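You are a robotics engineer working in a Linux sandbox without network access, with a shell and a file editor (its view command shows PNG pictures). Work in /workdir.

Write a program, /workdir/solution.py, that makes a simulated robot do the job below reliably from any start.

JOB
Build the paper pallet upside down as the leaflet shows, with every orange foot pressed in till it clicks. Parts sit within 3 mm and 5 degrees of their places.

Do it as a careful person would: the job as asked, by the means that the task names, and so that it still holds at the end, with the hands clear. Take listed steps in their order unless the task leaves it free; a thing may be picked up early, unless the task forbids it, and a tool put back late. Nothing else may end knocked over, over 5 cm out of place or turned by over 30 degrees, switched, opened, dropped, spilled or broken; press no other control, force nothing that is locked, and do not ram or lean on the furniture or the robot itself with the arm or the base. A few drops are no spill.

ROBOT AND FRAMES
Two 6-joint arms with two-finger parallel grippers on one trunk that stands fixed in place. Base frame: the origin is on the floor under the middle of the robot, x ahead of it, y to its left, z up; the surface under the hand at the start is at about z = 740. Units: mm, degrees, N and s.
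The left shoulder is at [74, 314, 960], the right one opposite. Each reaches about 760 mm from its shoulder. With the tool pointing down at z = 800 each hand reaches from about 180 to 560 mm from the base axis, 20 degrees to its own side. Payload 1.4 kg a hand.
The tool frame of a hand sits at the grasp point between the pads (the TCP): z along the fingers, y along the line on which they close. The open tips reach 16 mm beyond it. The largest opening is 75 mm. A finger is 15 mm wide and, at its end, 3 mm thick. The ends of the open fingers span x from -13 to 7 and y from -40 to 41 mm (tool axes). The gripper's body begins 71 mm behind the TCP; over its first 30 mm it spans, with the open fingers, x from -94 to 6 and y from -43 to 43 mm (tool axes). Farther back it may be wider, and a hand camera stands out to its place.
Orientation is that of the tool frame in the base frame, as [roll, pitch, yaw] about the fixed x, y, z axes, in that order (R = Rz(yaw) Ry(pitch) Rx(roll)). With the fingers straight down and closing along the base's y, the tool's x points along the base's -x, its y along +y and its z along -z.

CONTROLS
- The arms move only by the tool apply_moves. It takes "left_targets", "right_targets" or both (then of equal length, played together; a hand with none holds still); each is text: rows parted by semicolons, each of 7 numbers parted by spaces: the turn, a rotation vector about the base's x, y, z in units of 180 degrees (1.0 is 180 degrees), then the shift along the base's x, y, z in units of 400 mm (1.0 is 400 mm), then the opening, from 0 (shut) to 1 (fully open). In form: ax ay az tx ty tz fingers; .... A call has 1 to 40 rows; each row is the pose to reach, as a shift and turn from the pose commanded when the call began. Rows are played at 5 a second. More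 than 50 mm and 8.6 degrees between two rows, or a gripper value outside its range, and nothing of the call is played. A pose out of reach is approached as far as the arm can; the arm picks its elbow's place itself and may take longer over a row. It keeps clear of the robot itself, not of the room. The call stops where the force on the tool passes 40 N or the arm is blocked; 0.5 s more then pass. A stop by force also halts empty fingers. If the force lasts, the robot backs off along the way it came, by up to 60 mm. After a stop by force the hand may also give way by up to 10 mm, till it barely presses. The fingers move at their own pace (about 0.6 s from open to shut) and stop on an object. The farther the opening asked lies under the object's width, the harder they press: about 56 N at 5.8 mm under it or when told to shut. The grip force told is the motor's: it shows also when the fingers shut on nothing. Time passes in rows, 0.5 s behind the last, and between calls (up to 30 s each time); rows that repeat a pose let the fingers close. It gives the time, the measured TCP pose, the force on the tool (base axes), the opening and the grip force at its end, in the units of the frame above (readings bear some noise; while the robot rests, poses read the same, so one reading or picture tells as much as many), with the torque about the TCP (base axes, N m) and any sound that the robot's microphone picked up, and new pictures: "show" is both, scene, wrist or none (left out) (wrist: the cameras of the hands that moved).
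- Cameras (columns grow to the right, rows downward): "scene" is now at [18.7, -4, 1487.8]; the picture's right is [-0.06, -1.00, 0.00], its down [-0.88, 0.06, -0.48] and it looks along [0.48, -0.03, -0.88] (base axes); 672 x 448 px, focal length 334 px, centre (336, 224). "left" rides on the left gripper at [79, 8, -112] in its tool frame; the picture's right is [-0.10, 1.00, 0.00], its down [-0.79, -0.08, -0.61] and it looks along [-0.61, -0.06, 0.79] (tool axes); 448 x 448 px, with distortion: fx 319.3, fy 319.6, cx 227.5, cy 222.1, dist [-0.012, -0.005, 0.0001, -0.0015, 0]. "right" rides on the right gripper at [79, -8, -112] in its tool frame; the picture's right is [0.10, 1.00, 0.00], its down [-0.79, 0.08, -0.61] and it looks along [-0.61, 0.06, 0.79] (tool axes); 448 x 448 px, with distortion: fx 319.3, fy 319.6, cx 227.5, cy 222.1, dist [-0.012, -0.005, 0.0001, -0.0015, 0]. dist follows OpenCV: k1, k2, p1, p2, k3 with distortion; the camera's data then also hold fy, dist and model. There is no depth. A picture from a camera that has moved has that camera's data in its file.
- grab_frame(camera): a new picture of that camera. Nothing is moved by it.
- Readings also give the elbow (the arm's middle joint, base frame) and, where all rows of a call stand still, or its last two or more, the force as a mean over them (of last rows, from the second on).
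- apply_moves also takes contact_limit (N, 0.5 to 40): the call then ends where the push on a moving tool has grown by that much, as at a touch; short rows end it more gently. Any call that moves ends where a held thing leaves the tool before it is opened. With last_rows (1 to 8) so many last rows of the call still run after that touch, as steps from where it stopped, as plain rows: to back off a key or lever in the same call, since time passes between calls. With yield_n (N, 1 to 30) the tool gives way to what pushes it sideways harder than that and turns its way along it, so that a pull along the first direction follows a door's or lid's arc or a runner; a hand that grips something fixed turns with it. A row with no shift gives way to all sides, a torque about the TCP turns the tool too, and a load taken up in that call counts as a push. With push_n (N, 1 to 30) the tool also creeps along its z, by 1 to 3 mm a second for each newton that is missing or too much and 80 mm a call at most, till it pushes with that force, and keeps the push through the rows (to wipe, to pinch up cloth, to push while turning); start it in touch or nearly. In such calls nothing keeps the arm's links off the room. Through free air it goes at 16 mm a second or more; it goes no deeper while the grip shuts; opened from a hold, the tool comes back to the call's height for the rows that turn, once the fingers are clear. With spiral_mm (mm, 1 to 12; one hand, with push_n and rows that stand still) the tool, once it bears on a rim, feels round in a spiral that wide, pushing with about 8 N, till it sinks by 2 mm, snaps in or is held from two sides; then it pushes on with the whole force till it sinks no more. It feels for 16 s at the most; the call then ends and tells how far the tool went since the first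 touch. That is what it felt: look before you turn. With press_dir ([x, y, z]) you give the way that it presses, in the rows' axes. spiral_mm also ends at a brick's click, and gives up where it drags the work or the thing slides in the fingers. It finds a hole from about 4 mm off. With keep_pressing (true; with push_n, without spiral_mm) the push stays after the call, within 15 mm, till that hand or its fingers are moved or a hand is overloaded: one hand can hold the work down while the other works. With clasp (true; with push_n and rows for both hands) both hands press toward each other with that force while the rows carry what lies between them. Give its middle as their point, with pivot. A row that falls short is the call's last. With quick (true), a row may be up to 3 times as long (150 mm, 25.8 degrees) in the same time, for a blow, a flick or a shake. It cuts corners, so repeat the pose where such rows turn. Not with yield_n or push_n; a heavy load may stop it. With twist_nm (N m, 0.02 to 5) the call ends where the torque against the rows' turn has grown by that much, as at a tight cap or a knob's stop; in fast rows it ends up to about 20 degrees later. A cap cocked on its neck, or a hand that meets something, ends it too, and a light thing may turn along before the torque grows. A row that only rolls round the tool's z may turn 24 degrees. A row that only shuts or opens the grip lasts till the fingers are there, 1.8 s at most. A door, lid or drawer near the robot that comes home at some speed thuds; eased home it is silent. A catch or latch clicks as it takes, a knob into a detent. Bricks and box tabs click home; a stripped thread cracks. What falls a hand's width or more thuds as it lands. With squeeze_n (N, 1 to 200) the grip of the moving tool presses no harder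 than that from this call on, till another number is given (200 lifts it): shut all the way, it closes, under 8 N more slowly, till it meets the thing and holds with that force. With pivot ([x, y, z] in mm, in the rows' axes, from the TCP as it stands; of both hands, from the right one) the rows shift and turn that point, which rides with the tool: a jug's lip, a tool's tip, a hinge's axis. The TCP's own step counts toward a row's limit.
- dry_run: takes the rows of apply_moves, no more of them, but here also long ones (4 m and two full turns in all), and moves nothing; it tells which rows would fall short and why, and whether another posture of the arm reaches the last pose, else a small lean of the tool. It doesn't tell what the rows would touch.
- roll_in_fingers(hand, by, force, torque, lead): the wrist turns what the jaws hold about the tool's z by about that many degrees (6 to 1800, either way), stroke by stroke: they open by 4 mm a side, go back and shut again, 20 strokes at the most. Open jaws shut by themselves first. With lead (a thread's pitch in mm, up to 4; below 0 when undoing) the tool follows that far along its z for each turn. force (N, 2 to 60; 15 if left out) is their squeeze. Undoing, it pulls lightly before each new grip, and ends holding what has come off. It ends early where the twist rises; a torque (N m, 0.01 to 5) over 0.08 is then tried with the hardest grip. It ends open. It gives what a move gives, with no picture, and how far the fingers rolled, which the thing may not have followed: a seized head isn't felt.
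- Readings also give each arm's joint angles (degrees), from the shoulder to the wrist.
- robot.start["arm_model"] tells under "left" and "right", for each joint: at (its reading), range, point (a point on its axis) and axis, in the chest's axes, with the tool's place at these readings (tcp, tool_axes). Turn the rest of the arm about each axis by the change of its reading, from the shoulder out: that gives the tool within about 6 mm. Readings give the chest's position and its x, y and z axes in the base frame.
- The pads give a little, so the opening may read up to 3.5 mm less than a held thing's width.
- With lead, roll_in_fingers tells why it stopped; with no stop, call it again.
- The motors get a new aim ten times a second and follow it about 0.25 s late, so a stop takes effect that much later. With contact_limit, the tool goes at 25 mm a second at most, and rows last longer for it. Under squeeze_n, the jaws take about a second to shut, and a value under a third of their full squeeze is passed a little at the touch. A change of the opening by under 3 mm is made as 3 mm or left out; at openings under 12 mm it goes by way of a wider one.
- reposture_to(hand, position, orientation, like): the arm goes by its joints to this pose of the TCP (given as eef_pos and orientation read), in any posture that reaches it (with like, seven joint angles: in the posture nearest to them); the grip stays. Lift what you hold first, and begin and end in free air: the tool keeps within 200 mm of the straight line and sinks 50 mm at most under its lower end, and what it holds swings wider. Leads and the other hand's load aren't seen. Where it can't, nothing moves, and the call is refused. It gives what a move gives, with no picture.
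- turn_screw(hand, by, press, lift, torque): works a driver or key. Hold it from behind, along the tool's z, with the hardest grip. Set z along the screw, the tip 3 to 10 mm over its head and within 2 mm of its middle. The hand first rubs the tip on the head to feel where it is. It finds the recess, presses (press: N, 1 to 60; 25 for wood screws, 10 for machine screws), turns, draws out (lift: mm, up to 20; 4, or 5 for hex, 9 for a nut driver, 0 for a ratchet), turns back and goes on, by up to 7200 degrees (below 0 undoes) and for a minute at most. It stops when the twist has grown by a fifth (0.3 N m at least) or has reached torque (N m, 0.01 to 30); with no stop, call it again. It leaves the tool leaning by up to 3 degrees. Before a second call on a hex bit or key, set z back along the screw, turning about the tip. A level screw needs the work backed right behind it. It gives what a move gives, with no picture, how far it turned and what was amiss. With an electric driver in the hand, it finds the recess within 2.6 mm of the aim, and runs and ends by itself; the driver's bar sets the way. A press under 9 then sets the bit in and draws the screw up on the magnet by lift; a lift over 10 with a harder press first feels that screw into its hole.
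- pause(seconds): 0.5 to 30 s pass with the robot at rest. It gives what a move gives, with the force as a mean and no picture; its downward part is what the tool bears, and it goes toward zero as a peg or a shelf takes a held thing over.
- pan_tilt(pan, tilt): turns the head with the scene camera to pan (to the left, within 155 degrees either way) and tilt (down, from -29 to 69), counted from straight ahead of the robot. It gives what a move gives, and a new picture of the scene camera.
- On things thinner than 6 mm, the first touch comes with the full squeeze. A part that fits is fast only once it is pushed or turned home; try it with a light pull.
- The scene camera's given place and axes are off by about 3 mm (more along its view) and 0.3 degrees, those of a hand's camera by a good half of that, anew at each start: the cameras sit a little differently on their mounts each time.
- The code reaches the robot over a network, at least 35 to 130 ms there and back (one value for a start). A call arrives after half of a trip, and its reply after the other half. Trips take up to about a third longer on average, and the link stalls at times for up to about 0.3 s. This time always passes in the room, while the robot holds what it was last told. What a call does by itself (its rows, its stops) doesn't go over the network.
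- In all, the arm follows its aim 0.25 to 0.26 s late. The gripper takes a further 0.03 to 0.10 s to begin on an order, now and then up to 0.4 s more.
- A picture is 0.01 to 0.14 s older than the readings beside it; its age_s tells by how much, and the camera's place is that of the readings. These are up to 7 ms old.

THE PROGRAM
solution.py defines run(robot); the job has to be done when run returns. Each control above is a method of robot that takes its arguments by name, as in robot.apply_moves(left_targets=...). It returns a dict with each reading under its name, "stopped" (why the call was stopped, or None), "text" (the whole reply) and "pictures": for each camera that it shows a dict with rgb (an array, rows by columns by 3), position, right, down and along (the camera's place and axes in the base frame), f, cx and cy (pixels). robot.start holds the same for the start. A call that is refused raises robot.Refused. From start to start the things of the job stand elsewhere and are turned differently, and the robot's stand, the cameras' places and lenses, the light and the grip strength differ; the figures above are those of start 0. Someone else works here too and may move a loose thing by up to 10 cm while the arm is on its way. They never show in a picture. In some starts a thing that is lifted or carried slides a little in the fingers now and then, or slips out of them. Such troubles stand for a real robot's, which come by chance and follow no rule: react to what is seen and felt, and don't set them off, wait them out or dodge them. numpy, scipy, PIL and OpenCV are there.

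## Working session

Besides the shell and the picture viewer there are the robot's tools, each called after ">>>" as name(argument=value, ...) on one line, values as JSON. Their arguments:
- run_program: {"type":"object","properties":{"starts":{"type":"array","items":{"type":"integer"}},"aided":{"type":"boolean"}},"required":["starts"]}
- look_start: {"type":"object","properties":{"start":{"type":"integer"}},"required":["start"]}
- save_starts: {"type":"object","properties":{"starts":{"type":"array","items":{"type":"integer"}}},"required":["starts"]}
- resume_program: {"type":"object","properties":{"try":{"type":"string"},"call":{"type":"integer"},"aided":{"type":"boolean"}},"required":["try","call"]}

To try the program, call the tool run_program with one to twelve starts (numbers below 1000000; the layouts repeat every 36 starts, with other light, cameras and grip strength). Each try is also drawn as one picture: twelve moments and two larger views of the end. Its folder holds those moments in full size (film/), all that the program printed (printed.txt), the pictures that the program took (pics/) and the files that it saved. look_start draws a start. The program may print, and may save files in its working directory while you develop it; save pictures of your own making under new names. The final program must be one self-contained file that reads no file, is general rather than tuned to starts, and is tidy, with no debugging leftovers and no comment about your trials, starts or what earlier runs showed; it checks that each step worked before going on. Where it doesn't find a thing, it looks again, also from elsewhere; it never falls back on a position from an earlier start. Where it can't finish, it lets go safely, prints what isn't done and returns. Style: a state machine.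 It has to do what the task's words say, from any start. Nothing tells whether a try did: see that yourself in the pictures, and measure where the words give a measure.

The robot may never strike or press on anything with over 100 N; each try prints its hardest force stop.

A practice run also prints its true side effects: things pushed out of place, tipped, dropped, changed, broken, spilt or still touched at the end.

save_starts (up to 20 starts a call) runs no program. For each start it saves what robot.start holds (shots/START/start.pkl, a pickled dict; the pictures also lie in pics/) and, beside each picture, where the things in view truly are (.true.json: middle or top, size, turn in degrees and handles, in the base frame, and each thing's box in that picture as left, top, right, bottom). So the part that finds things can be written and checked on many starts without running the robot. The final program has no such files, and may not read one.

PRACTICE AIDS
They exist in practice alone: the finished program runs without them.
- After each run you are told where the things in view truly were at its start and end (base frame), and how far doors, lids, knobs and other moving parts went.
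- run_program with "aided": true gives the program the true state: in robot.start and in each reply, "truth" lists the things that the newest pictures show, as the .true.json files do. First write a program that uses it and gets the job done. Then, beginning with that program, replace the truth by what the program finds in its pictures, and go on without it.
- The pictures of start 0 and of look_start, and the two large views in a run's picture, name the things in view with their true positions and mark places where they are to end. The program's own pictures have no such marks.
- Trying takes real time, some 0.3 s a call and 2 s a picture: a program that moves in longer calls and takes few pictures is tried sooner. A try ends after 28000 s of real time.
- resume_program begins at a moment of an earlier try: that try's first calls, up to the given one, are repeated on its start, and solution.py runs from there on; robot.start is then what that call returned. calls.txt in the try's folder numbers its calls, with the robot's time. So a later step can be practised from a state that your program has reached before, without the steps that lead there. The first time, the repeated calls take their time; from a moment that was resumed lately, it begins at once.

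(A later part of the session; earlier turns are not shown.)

>>> run_program(starts=[36,37,38,39,40,41,42,43,44,45,46,47], aided=true)

```text
start 36: the program ran to its end; ended at 8 s after 4 calls; force stops 0; side effects: none; picture: runs/009_start36/film.png
truly, at the start (base frame, mm): pallet deck middle [468.0, -40.0, 750.0], turned -93.0 degrees; pallet core middle [314.0, 221.0, 770.0], turned 81.0 degrees; pallet core middle [288.0, 304.0, 770.0], turned 159.0 degrees; pallet core middle [381.0, 387.0, 770.0], turned 161.0 degrees; pallet core middle [370.0, 297.0, 770.0], turned -54.0 degrees; pallet core middle [478.0, 524.0, 770.0], turned -45.0 degrees; pallet core middle [548.0, 345.0, 770.0], turned -180.0 degrees; pallet runner middle [432.0, -293.0, 748.0], turned -90.0 degrees; pallet runner middle [464.0, -391.0, 748.0], turned -89.0 degrees; pallet foot middle [514.0, 221.0, 781.0], turned -81.0 degrees; pallet foot middle [764.0, 262.0, 761.0], turned -40.0 degrees; pallet foot middle [448.0, 383.0, 761.0], turned 170.0 degrees; pallet foot middle [587.0, 256.0, 761.0], turned -177.0 degrees; pallet foot middle [764.0, 421.0, 761.0], turned 125.0 degrees; pallet foot middle [661.0, 462.0, 761.0], turned 138.0 degrees
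truly, at the end (base frame, mm): pallet deck middle [468.0, -40.0, 750.0], turned -93.0 degrees; pallet core middle [314.0, 221.0, 770.0], turned 81.0 degrees; pallet core middle [288.0, 304.0, 770.0], turned 159.0 degrees; pallet core middle [381.0, 387.0, 770.0], turned 161.0 degrees; pallet core middle [370.0, 297.0, 770.0], turned -54.0 degrees; pallet core middle [478.0, 524.0, 770.0], turned -45.0 degrees; pallet core middle [548.0, 345.0, 770.0], turned -180.0 degrees; pallet runner middle [432.0, -293.0, 748.0], turned -90.0 degrees; pallet runner middle [464.0, -391.0, 748.0], turned -89.0 degrees; pallet runner middle [462.0, -573.0, 748.0], turned 113.0 degrees; pallet foot middle [514.0, 221.0, 781.0], turned -81.0 degrees; pallet foot middle [764.0, 262.0, 761.0], turned -40.0 degrees; pallet foot middle [448.0, 383.0, 761.0], turned 170.0 degrees; pallet foot middle [587.0, 256.0, 761.0], turned -177.0 degrees; pallet foot middle [764.0, 421.0, 761.0], turned 125.0 degrees; pallet foot middle [661.0, 462.0, 761.0], turned 138.0 degrees

start 37: the program ran to its end; ended at 8 s after 4 calls; force stops 0; side effects: none; picture: runs/009_start37/film.png
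truly, at the start (base frame, mm): pallet deck middle [467.0, 18.0, 750.0], turned -91.0 degrees; pallet core middle [509.0, 266.0, 770.0], turned -13.0 degrees; pallet core middle [396.0, 374.0, 770.0], turned -68.0 degrees; pallet core middle [325.0, 287.0, 770.0], turned -48.0 degrees; pallet core middle [599.0, 298.0, 770.0], turned -91.0 degrees; pallet core middle [816.0, 311.0, 770.0], turned 147.0 degrees; pallet core middle [679.0, 232.0, 770.0], turned -147.0 degrees; pallet runner middle [474.0, -246.0, 748.0], turned -91.0 degrees; pallet runner middle [523.0, -344.0, 748.0], turned -84.0 degrees; pallet runner middle [487.0, -495.0, 748.0], turned 74.0 degrees; pallet foot middle [671.0, 154.0, 761.0], turned 49.0 degrees; pallet foot middle [504.0, 479.0, 761.0], turned 1.0 degrees; pallet foot middle [565.0, 360.0, 761.0], turned -97.0 degrees; pallet foot middle [380.0, 557.0, 761.0], turned 64.0 degrees; pallet foot middle [686.0, 311.0, 761.0], turned 134.0 degrees
truly, at the end (base frame, mm): pallet deck middle [467.0, 18.0, 750.0], turned -91.0 degrees; pallet core middle [509.0, 266.0, 770.0], turned -13.0 degrees; pallet core middle [396.0, 374.0, 770.0], turned -68.0 degrees; pallet core middle [325.0, 287.0, 770.0], turned -48.0 degrees; pallet core middle [599.0, 298.0, 770.0], turned -91.0 degrees; pallet core middle [816.0, 311.0, 770.0], turned 147.0 degrees; pallet core middle [679.0, 232.0, 770.0], turned -147.0 degrees; pallet runner middle [474.0, -246.0, 748.0], turned -91.0 degrees; pallet runner middle [523.0, -344.0, 748.0], turned -84.0 degrees; pallet runner middle [487.0, -495.0, 748.0], turned 74.0 degrees; pallet foot middle [671.0, 154.0, 761.0], turned 49.0 degrees; pallet foot middle [504.0, 479.0, 761.0], turned 1.0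 degrees; pallet foot middle [565.0, 360.0, 761.0], turned -97.0 degrees; pallet foot middle [380.0, 557.0, 761.0], turned 64.0 degrees; pallet foot middle [686.0, 311.0, 761.0], turned 134.0 degrees; pallet foot middle [691.0, 516.0, 761.0], turned -7.0 degrees

start 38: the program ran to its end; ended at 8 s after 4 calls; force stops 0; side effects: none; picture: runs/009_start38/film.png
truly, at the start (base frame, mm): pallet deck middle [458.0, 64.0, 750.0], turned -93.0 degrees; pallet core middle [341.0, 575.0, 770.0], turned -90.0 degrees; pallet core middle [352.0, 416.0, 770.0], turned 63.0 degrees; pallet core middle [327.0, 498.0, 770.0], turned -100.0 degrees; pallet core middle [521.0, 352.0, 770.0], turned 73.0 degrees; pallet core middle [595.0, 577.0, 770.0], turned -139.0 degrees; pallet core middle [637.0, 493.0, 770.0], turned 175.0 degrees; pallet runner middle [470.0, -196.0, 748.0], turned -88.0 degrees; pallet runner middle [540.0, -281.0, 748.0], turned -89.0 degrees; pallet foot middle [300.0, 331.0, 761.0], turned 173.0 degrees; pallet foot middle [410.0, 416.0, 761.0], turned -166.0 degrees; pallet foot middle [663.0, 375.0, 761.0], turned 135.0 degrees; pallet foot middle [440.0, 589.0, 761.0], turned -24.0 degrees; pallet foot middle [659.0, 262.0, 761.0], turned -132.0 degrees; pallet foot middle [517.0, 455.0, 761.0], turned -141.0 degrees
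truly, at the end (base frame, mm): pallet deck middle [458.0, 64.0, 750.0], turned -93.0 degrees; pallet core middle [341.0, 575.0, 770.0], turned -90.0 degrees; pallet core middle [352.0, 416.0, 770.0], turned 63.0 degrees; pallet core middle [327.0, 498.0, 770.0], turned -100.0 degrees; pallet core middle [521.0, 352.0, 770.0], turned 73.0 degrees; pallet core middle [595.0, 577.0, 770.0], turned -139.0 degrees; pallet core middle [637.0, 493.0, 770.0], turned 175.0 degrees; pallet runner middle [470.0, -196.0, 748.0], turned -88.0 degrees; pallet runner middle [540.0, -281.0, 748.0], turned -89.0 degrees; pallet runner middle [479.0, -461.0, 748.0], turned -106.0 degrees; pallet foot middle [300.0, 331.0, 761.0], turned 173.0 degrees; pallet foot middle [410.0, 416.0, 761.0], turned -166.0 degrees; pallet foot middle [663.0, 375.0, 761.0], turned 135.0 degrees; pallet foot middle [440.0, 589.0, 761.0], turned -24.0 degrees; pallet foot middle [659.0, 262.0, 761.0], turned -132.0 degrees; pallet foot middle [517.0, 455.0, 761.0], turned -141.0 degrees

start 39: the program ran to its end; ended at 8 s after 4 calls; force stops 0; side effects: none; picture: runs/009_start39/film.png
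truly, at the start (base frame, mm): pallet deck middle [443.0, 127.0, 750.0], turned -94.0 degrees; pallet core middle [315.0, 396.0, 770.0], turned 161.0 degrees; pallet core middle [318.0, 526.0, 770.0], turned -128.0 degrees; pallet core middle [526.0, 554.0, 770.0], turned 146.0 degrees; pallet core middle [408.0, 672.0, 770.0], turned 113.0 degrees; pallet core middle [570.0, 676.0, 770.0], turned -161.0 degrees; pallet core middle [428.0, 434.0, 770.0], turned 5.0 degrees; pallet runner middle [467.0, -142.0, 748.0], turned -90.0 degrees; pallet runner middle [508.0, -239.0, 748.0], turned -89.0 degrees; pallet runner middle [583.0, -360.0, 748.0], turned 84.0 degrees; pallet foot middle [537.0, 396.0, 761.0], turned 10.0 degrees; pallet foot middle [536.0, 468.0, 781.0], turned -90.0 degrees; pallet foot middle [701.0, 404.0, 761.0], turned -94.0 degrees; pallet foot middle [402.0, 548.0, 761.0], turned 149.0 degrees; pallet foot middle [681.0, 558.0, 761.0], turned 42.0 degrees; pallet foot middle [608.0, 474.0, 781.0], turned -110.0 degrees
truly, at the end (base frame, mm): pallet deck middle [443.0, 127.0, 750.0], turned -94.0 degrees; pallet core middle [315.0, 396.0, 770.0], turned 161.0 degrees; pallet core middle [318.0, 526.0, 770.0], turned -128.0 degrees; pallet core middle [526.0, 554.0, 770.0], turned 146.0 degrees; pallet core middle [408.0, 672.0, 770.0], turned 113.0 degrees; pallet core middle [570.0, 676.0, 770.0], turned -161.0 degrees; pallet core middle [428.0, 434.0, 770.0], turned 5.0 degrees; pallet runner middle [467.0, -142.0, 748.0], turned -90.0 degrees; pallet runner middle [508.0, -239.0, 748.0], turned -89.0 degrees; pallet runner middle [583.0, -360.0, 748.0], turned 84.0 degrees; pallet foot middle [537.0, 396.0, 761.0], turned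 10.0 degrees; pallet foot middle [536.0, 468.0, 781.0], turned -90.0 degrees; pallet foot middle [701.0, 404.0, 761.0], turned -94.0 degrees; pallet foot middle [402.0, 548.0, 761.0], turned 149.0 degrees; pallet foot middle [681.0, 558.0, 761.0], turned 42.0 degrees; pallet foot middle [608.0, 474.0, 781.0], turned -110.0 degrees

start 40: the program ran to its end; ended at 9 s after 4 calls; force stops 0; side effects: none; picture: runs/009_start40/film.png
truly, at the start (base frame, mm): pallet deck middle [490.0, -21.0, 750.0], turned -87.0 degrees; pallet core middle [317.0, 262.0, 770.0], turned 2.0 degrees; pallet core middle [521.0, 419.0, 770.0], turned 166.0 degrees; pallet core middle [372.0, 466.0, 770.0], turned -87.0 degrees; pallet core middle [412.0, 246.0, 770.0], turned -101.0 degrees; pallet core middle [698.0, 474.0, 770.0], turned 58.0 degrees; pallet core middle [623.0, 441.0, 770.0], turned -175.0 degrees; pallet runner middle [523.0, -280.0, 748.0], turned -89.0 degrees; pallet runner middle [488.0, -405.0, 748.0], turned 97.0 degrees; pallet runner middle [441.0, -558.0, 748.0], turned -80.0 degrees; pallet foot middle [500.0, 330.0, 761.0], turned 70.0 degrees; pallet foot middle [385.0, 364.0, 761.0], turned 51.0 degrees; pallet foot middle [686.0, 262.0, 761.0], turned -56.0 degrees; pallet foot middle [553.0, 240.0, 761.0], turned 2.0 degrees; pallet foot middle [666.0, 158.0, 761.0], turned 178.0 degrees; pallet foot middle [485.0, 501.0, 761.0], turned -162.0 degrees
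truly, at the end (base frame, mm): pallet deck middle [490.0, -21.0, 750.0], turned -87.0 degrees; pallet core middle [317.0, 262.0, 770.0], turned 2.0 degrees; pallet core middle [521.0, 419.0, 770.0], turned 166.0 degrees; pallet core middle [372.0, 466.0, 770.0], turned -87.0 degrees; pallet core middle [412.0, 246.0, 770.0], turned -101.0 degrees; pallet core middle [698.0, 474.0, 770.0], turned 58.0 degrees; pallet core middle [623.0, 441.0, 770.0], turned -175.0 degrees; pallet runner middle [523.0, -280.0, 748.0], turned -89.0 degrees; pallet runner middle [488.0, -405.0, 748.0], turned 97.0 degrees; pallet runner middle [441.0, -558.0, 748.0], turned -80.0 degrees; pallet foot middle [500.0, 330.0, 761.0], turned 70.0 degrees; pallet foot middle [385.0, 364.0, 761.0], turned 51.0 degrees; pallet foot middle [686.0, 262.0, 761.0], turned -56.0 degrees; pallet foot middle [553.0, 240.0, 761.0], turned 2.0 degrees; pallet foot middle [666.0, 158.0, 761.0], turned 178.0 degrees; pallet foot middle [485.0, 501.0, 761.0], turned -162.0 degrees

start 41: the program ran to its end; ended at 9 s after 4 calls; force stops 0; side effects: none; picture: runs/009_start41/film.png
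truly, at the start (base frame, mm): pallet deck middle [363.0, -90.0, 750.0], turned -88.0 degrees; pallet core middle [309.0, 296.0, 770.0], turned -168.0 degrees; pallet core middle [211.0, 273.0, 770.0], turned -22.0 degrees; pallet core middle [481.0, 168.0, 770.0], turned 169.0 degrees; pallet core middle [237.0, 203.0, 770.0], turned 94.0 degrees; pallet core middle [383.0, 201.0, 770.0], turned -2.0 degrees; pallet core middle [243.0, 352.0, 770.0], turned 85.0 degrees; pallet runner middle [401.0, -346.0, 748.0], turned -87.0 degrees; pallet runner middle [382.0, -448.0, 748.0], turned -88.0 degrees; pallet foot middle [571.0, 43.0, 761.0], turned -172.0 degrees; pallet foot middle [544.0, 313.0, 761.0], turned -8.0 degrees; pallet foot middle [444.0, 302.0, 761.0], turned 59.0 degrees; pallet foot middle [546.0, 208.0, 761.0], turned 159.0 degrees; pallet foot middle [359.0, 467.0, 761.0], turned 103.0 degrees; pallet foot middle [487.0, 417.0, 761.0], turned -20.0 degrees; pallet leaflet middle [748.0, 94.0, 873.0], turned -89.0 degrees
truly, at the end (base frame, mm): pallet deck middle [363.0, -90.0, 750.0], turned -88.0 degrees; pallet core middle [309.0, 296.0, 770.0], turned -168.0 degrees; pallet core middle [211.0, 273.0, 770.0], turned -22.0 degrees; pallet core middle [481.0, 168.0, 770.0], turned 169.0 degrees; pallet core middle [237.0, 203.0, 770.0], turned 94.0 degrees; pallet core middle [383.0, 201.0, 770.0], turned -2.0 degrees; pallet core middle [243.0, 352.0, 770.0], turned 85.0 degrees; pallet runner middle [401.0, -346.0, 748.0], turned -87.0 degrees; pallet runner middle [382.0, -448.0, 748.0], turned -88.0 degrees; pallet runner middle [480.0, -574.0, 748.0], turned 100.0 degrees; pallet foot middle [571.0, 43.0, 761.0], turned -172.0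 degrees; pallet foot middle [544.0, 313.0, 761.0], turned -8.0 degrees; pallet foot middle [444.0, 302.0, 761.0], turned 59.0 degrees; pallet foot middle [546.0, 208.0, 761.0], turned 159.0 degrees; pallet foot middle [359.0, 467.0, 761.0], turned 103.0 degrees; pallet foot middle [487.0, 417.0, 761.0], turned -20.0 degrees

start 42: the program ran to its end; ended at 6 s after 4 calls; force stops 0; side effects: none; picture: runs/009_start42/film.png
truly, at the start (base frame, mm): pallet deck middle [395.0, -41.0, 750.0], turned -88.0 degrees; pallet core middle [275.0, 246.0, 770.0], turned -22.0 degrees; pallet core middle [332.0, 405.0, 770.0], turned -172.0 degrees; pallet core middle [342.0, 514.0, 770.0], turned 121.0 degrees; pallet core middle [594.0, 46.0, 770.0], turned 95.0 degrees; pallet core middle [446.0, 451.0, 770.0], turned -96.0 degrees; pallet core middle [542.0, 434.0, 770.0], turned 37.0 degrees; pallet runner middle [413.0, -300.0, 748.0], turned -89.0 degrees; pallet runner middle [450.0, -422.0, 748.0], turned -90.0 degrees; pallet runner middle [384.0, -558.0, 748.0], turned 102.0 degrees; pallet foot middle [369.0, 208.0, 761.0], turned -103.0 degrees; pallet foot middle [508.0, 307.0, 761.0], turned -144.0 degrees; pallet foot middle [411.0, 313.0, 761.0], turned -89.0 degrees; pallet foot middle [256.0, 364.0, 761.0], turned 21.0 degrees; pallet foot middle [604.0, 260.0, 761.0], turned 134.0 degrees; pallet foot middle [638.0, 387.0, 761.0], turned -58.0 degrees
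truly, at the end (base frame, mm): pallet deck middle [395.0, -41.0, 750.0], turned -88.0 degrees; pallet core middle [275.0, 246.0, 770.0], turned -22.0 degrees; pallet core middle [332.0, 405.0, 770.0], turned -172.0 degrees; pallet core middle [342.0, 514.0, 770.0], turned 121.0 degrees; pallet core middle [594.0, 46.0, 770.0], turned 95.0 degrees; pallet core middle [446.0, 451.0, 770.0], turned -96.0 degrees; pallet core middle [542.0, 434.0, 770.0], turned 37.0 degrees; pallet runner middle [413.0, -300.0, 748.0], turned -89.0 degrees; pallet runner middle [450.0, -422.0, 748.0], turned -90.0 degrees; pallet runner middle [384.0, -558.0, 748.0], turned 102.0 degrees; pallet foot middle [369.0, 208.0, 761.0], turned -103.0 degrees; pallet foot middle [508.0, 307.0, 761.0], turned -144.0 degrees; pallet foot middle [411.0, 313.0, 761.0], turned -89.0 degrees; pallet foot middle [256.0, 364.0, 761.0], turned 21.0 degrees; pallet foot middle [604.0, 260.0, 761.0], turned 134.0 degrees; pallet foot middle [638.0, 387.0, 761.0], turned -58.0 degrees

start 43: the program ran to its end; ended at 9 s after 4 calls; force stops 0; side effects: none; picture: runs/009_start43/film.png
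truly, at the start (base frame, mm): pallet deck middle [434.0, -90.0, 750.0], turned -88.0 degrees; pallet core middle [310.0, 292.0, 770.0], turned -27.0 degrees; pallet core middle [389.0, 330.0, 770.0], turned -112.0 degrees; pallet core middle [326.0, 440.0, 770.0], turned -24.0 degrees; pallet core middle [444.0, 156.0, 770.0], turned 97.0 degrees; pallet core middle [435.0, 254.0, 770.0], turned -80.0 degrees; pallet core middle [326.0, 162.0, 770.0], turned -158.0 degrees; pallet runner middle [471.0, -347.0, 748.0], turned -87.0 degrees; pallet runner middle [502.0, -435.0, 748.0], turned -89.0 degrees; pallet foot middle [648.0, 198.0, 761.0], turned -85.0 degrees; pallet foot middle [531.0, 280.0, 781.0], turned -98.0 degrees; pallet foot middle [438.0, 441.0, 761.0], turned -126.0 degrees; pallet foot middle [559.0, 196.0, 761.0], turned 45.0 degrees; pallet foot middle [536.0, 399.0, 761.0], turned -82.0 degrees; pallet foot middle [660.0, 421.0, 761.0], turned 115.0 degrees
truly, at the end (base frame, mm): pallet deck middle [434.0, -90.0, 750.0], turned -88.0 degrees; pallet core middle [310.0, 292.0, 770.0], turned -27.0 degrees; pallet core middle [389.0, 330.0, 770.0], turned -112.0 degrees; pallet core middle [326.0, 440.0, 770.0], turned -24.0 degrees; pallet core middle [444.0, 156.0, 770.0], turned 97.0 degrees; pallet core middle [435.0, 254.0, 770.0], turned -80.0 degrees; pallet core middle [326.0, 162.0, 770.0], turned -158.0 degrees; pallet runner middle [471.0, -347.0, 748.0], turned -87.0 degrees; pallet runner middle [502.0, -435.0, 748.0], turned -89.0 degrees; pallet runner middle [449.0, -536.0, 748.0], turned -94.0 degrees; pallet foot middle [648.0, 198.0, 761.0], turned -85.0 degrees; pallet foot middle [531.0, 280.0, 781.0], turned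 -98.0 degrees; pallet foot middle [438.0, 441.0, 761.0], turned -126.0 degrees; pallet foot middle [559.0, 196.0, 761.0], turned 45.0 degrees; pallet foot middle [536.0, 399.0, 761.0], turned -82.0 degrees; pallet foot middle [660.0, 421.0, 761.0], turned 115.0 degrees

start 44: the program ran to its end; ended at 8 s after 4 calls; force stops 0; side effects: none; picture: runs/009_start44/film.png
truly, at the start (base frame, mm): pallet deck middle [525.0, -30.0, 750.0], turned -90.0 degrees; pallet core middle [336.0, 51.0, 770.0], turned -86.0 degrees; pallet core middle [375.0, 307.0, 770.0], turned 69.0 degrees; pallet core middle [420.0, 474.0, 770.0], turned 155.0 degrees; pallet core middle [704.0, 220.0, 770.0], turned -68.0 degrees; pallet core middle [352.0, 464.0, 770.0], turned -177.0 degrees; pallet core middle [486.0, 234.0, 770.0], turned -28.0 degrees; pallet runner middle [485.0, -293.0, 748.0], turned -93.0 degrees; pallet runner middle [535.0, -388.0, 748.0], turned -85.0 degrees; pallet foot middle [463.0, 391.0, 761.0], turned 101.0 degrees; pallet foot middle [569.0, 370.0, 761.0], turned 26.0 degrees; pallet foot middle [572.0, 238.0, 761.0], turned 136.0 degrees; pallet foot middle [731.0, 102.0, 761.0], turned 179.0 degrees; pallet foot middle [707.0, 313.0, 761.0], turned -20.0 degrees; pallet foot middle [721.0, 434.0, 761.0], turned 65.0 degrees
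truly, at the end (base frame, mm): pallet deck middle [525.0, -30.0, 750.0], turned -90.0 degrees; pallet core middle [336.0, 51.0, 770.0], turned -86.0 degrees; pallet core middle [375.0, 307.0, 770.0], turned 69.0 degrees; pallet core middle [420.0, 474.0, 770.0], turned 155.0 degrees; pallet core middle [704.0, 220.0, 770.0], turned -68.0 degrees; pallet core middle [352.0, 464.0, 770.0], turned -177.0 degrees; pallet core middle [486.0, 234.0, 770.0], turned -28.0 degrees; pallet runner middle [485.0, -293.0, 748.0], turned -93.0 degrees; pallet runner middle [535.0, -388.0, 748.0], turned -85.0 degrees; pallet runner middle [493.0, -570.0, 748.0], turned 114.0 degrees; pallet foot middle [463.0, 391.0, 761.0], turned 101.0 degrees; pallet foot middle [569.0, 370.0, 761.0], turned 26.0 degrees; pallet foot middle [572.0, 238.0, 761.0], turned 136.0 degrees; pallet foot middle [731.0, 102.0, 761.0], turned 179.0 degrees; pallet foot middle [707.0, 313.0, 761.0], turned -20.0 degrees; pallet foot middle [721.0, 434.0, 761.0], turned 65.0 degrees

start 45: the program ran to its end; ended at 8 s after 4 calls; force stops 0; side effects: none; picture: runs/009_start45/film.png
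truly, at the start (base frame, mm): pallet deck middle [375.0, -30.0, 750.0], turned -90.0 degrees; pallet core middle [273.0, 387.0, 770.0], turned -78.0 degrees; pallet core middle [203.0, 464.0, 770.0], turned -5.0 degrees; pallet core middle [590.0, 475.0, 770.0], turned -35.0 degrees; pallet core middle [210.0, 252.0, 770.0], turned 171.0 degrees; pallet core middle [421.0, 329.0, 770.0], turned -117.0 degrees; pallet core middle [586.0, 217.0, 770.0], turned 74.0 degrees; pallet runner middle [391.0, -289.0, 748.0], turned -86.0 degrees; pallet runner middle [372.0, -388.0, 748.0], turned -91.0 degrees; pallet runner middle [397.0, -534.0, 748.0], turned -120.0 degrees; pallet foot middle [293.0, 520.0, 761.0], turned -2.0 degrees; pallet foot middle [363.0, 439.0, 761.0], turned 118.0 degrees; pallet foot middle [328.0, 285.0, 761.0], turned -6.0 degrees; pallet foot middle [461.0, 223.0, 761.0], turned -123.0 degrees; pallet foot middle [654.0, 365.0, 761.0], turned 11.0 degrees; pallet foot middle [530.0, 364.0, 761.0], turned 65.0 degrees
truly, at the end (base frame, mm): pallet deck middle [375.0, -30.0, 750.0], turned -90.0 degrees; pallet core middle [273.0, 387.0, 770.0], turned -78.0 degrees; pallet core middle [203.0, 464.0, 770.0], turned -5.0 degrees; pallet core middle [590.0, 475.0, 770.0], turned -35.0 degrees; pallet core middle [210.0, 252.0, 770.0], turned 171.0 degrees; pallet core middle [421.0, 329.0, 770.0], turned -117.0 degrees; pallet core middle [586.0, 217.0, 770.0], turned 74.0 degrees; pallet runner middle [391.0, -289.0, 748.0], turned -86.0 degrees; pallet runner middle [372.0, -388.0, 748.0], turned -91.0 degrees; pallet runner middle [397.0, -534.0, 748.0], turned -120.0 degrees; pallet foot middle [293.0, 520.0, 761.0], turned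 -2.0 degrees; pallet foot middle [363.0, 439.0, 761.0], turned 118.0 degrees; pallet foot middle [328.0, 285.0, 761.0], turned -6.0 degrees; pallet foot middle [461.0, 223.0, 761.0], turned -123.0 degrees; pallet foot middle [654.0, 365.0, 761.0], turned 11.0 degrees; pallet foot middle [530.0, 364.0, 761.0], turned 65.0 degrees

start 46: the program ran to its end; ended at 8 s after 4 calls; force stops 0; side effects: none; picture: runs/009_start46/film.png
truly, at the start (base frame, mm): pallet deck middle [504.0, 17.0, 750.0], turned -90.0 degrees; pallet core middle [577.0, 345.0, 770.0], turned -130.0 degrees; pallet core middle [303.0, 178.0, 770.0], turned -177.0 degrees; pallet core middle [349.0, 444.0, 770.0], turned -23.0 degrees; pallet core middle [362.0, 356.0, 770.0], turned 12.0 degrees; pallet core middle [784.0, 305.0, 770.0], turned -1.0 degrees; pallet core middle [351.0, 539.0, 770.0], turned 95.0 degrees; pallet runner middle [475.0, -241.0, 748.0], turned -86.0 degrees; pallet runner middle [517.0, -341.0, 748.0], turned -91.0 degrees; pallet foot middle [565.0, 432.0, 761.0], turned 123.0 degrees; pallet foot middle [438.0, 489.0, 761.0], turned -124.0 degrees; pallet foot middle [723.0, 503.0, 761.0], turned 44.0 degrees; pallet foot middle [638.0, 279.0, 761.0], turned 70.0 degrees; pallet foot middle [546.0, 561.0, 761.0], turned 126.0 degrees; pallet foot middle [465.0, 325.0, 761.0], turned -178.0 degrees
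truly, at the end (base frame, mm): pallet deck middle [504.0, 17.0, 750.0], turned -90.0 degrees; pallet core middle [577.0, 345.0, 770.0], turned -130.0 degrees; pallet core middle [303.0, 178.0, 770.0], turned -177.0 degrees; pallet core middle [349.0, 444.0, 770.0], turned -23.0 degrees; pallet core middle [362.0, 356.0, 770.0], turned 12.0 degrees; pallet core middle [784.0, 305.0, 770.0], turned -1.0 degrees; pallet core middle [351.0, 539.0, 770.0], turned 95.0 degrees; pallet runner middle [475.0, -241.0, 748.0], turned -86.0 degrees; pallet runner middle [517.0, -341.0, 748.0], turned -91.0 degrees; pallet runner middle [436.0, -437.0, 748.0], turned -94.0 degrees; pallet foot middle [565.0, 432.0, 761.0], turned 123.0 degrees; pallet foot middle [438.0, 489.0, 761.0], turned -124.0 degrees; pallet foot middle [723.0, 503.0, 761.0], turned 44.0 degrees; pallet foot middle [638.0, 279.0, 761.0], turned 70.0 degrees; pallet foot middle [546.0, 561.0, 761.0], turned 126.0 degrees; pallet foot middle [465.0, 325.0, 761.0], turned -178.0 degrees

start 47: the program ran to its end; ended at 8 s after 4 calls; force stops 0; side effects: none; picture: runs/009_start47/film.png
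truly, at the start (base frame, mm): pallet deck middle [408.0, -40.0, 750.0], turned -88.0 degrees; pallet core middle [331.0, 402.0, 770.0], turned -96.0 degrees; pallet core middle [495.0, 264.0, 770.0], turned 115.0 degrees; pallet core middle [302.0, 474.0, 770.0], turned 49.0 degrees; pallet core middle [348.0, 213.0, 770.0], turned -41.0 degrees; pallet core middle [261.0, 367.0, 770.0], turned -125.0 degrees; pallet core middle [276.0, 280.0, 770.0], turned -91.0 degrees; pallet runner middle [431.0, -299.0, 748.0], turned -88.0 degrees; pallet runner middle [418.0, -384.0, 748.0], turned -90.0 degrees; pallet foot middle [376.0, 294.0, 761.0], turned -170.0 degrees; pallet foot middle [548.0, 483.0, 761.0], turned 38.0 degrees; pallet foot middle [427.0, 431.0, 761.0], turned -107.0 degrees; pallet foot middle [580.0, 243.0, 761.0], turned -9.0 degrees; pallet foot middle [563.0, 373.0, 761.0], turned 46.0 degrees; pallet foot middle [641.0, 385.0, 761.0], turned -116.0 degrees
truly, at the end (base frame, mm): pallet deck middle [408.0, -40.0, 750.0], turned -88.0 degrees; pallet core middle [331.0, 402.0, 770.0], turned -96.0 degrees; pallet core middle [495.0, 264.0, 770.0], turned 115.0 degrees; pallet core middle [302.0, 474.0, 770.0], turned 49.0 degrees; pallet core middle [348.0, 213.0, 770.0], turned -41.0 degrees; pallet core middle [261.0, 367.0, 770.0], turned -125.0 degrees; pallet core middle [276.0, 280.0, 770.0], turned -91.0 degrees; pallet runner middle [431.0, -299.0, 748.0], turned -88.0 degrees; pallet runner middle [418.0, -384.0, 748.0], turned -90.0 degrees; pallet runner middle [391.0, -541.0, 748.0], turned 116.0 degrees; pallet foot middle [376.0, 294.0, 761.0], turned -170.0 degrees; pallet foot middle [548.0, 483.0, 761.0], turned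 38.0 degrees; pallet foot middle [427.0, 431.0, 761.0], turned -107.0 degrees; pallet foot middle [580.0, 243.0, 761.0], turned -9.0 degrees; pallet foot middle [563.0, 373.0, 761.0], turned 46.0 degrees; pallet foot middle [641.0, 385.0, 761.0], turned -116.0 degrees
```

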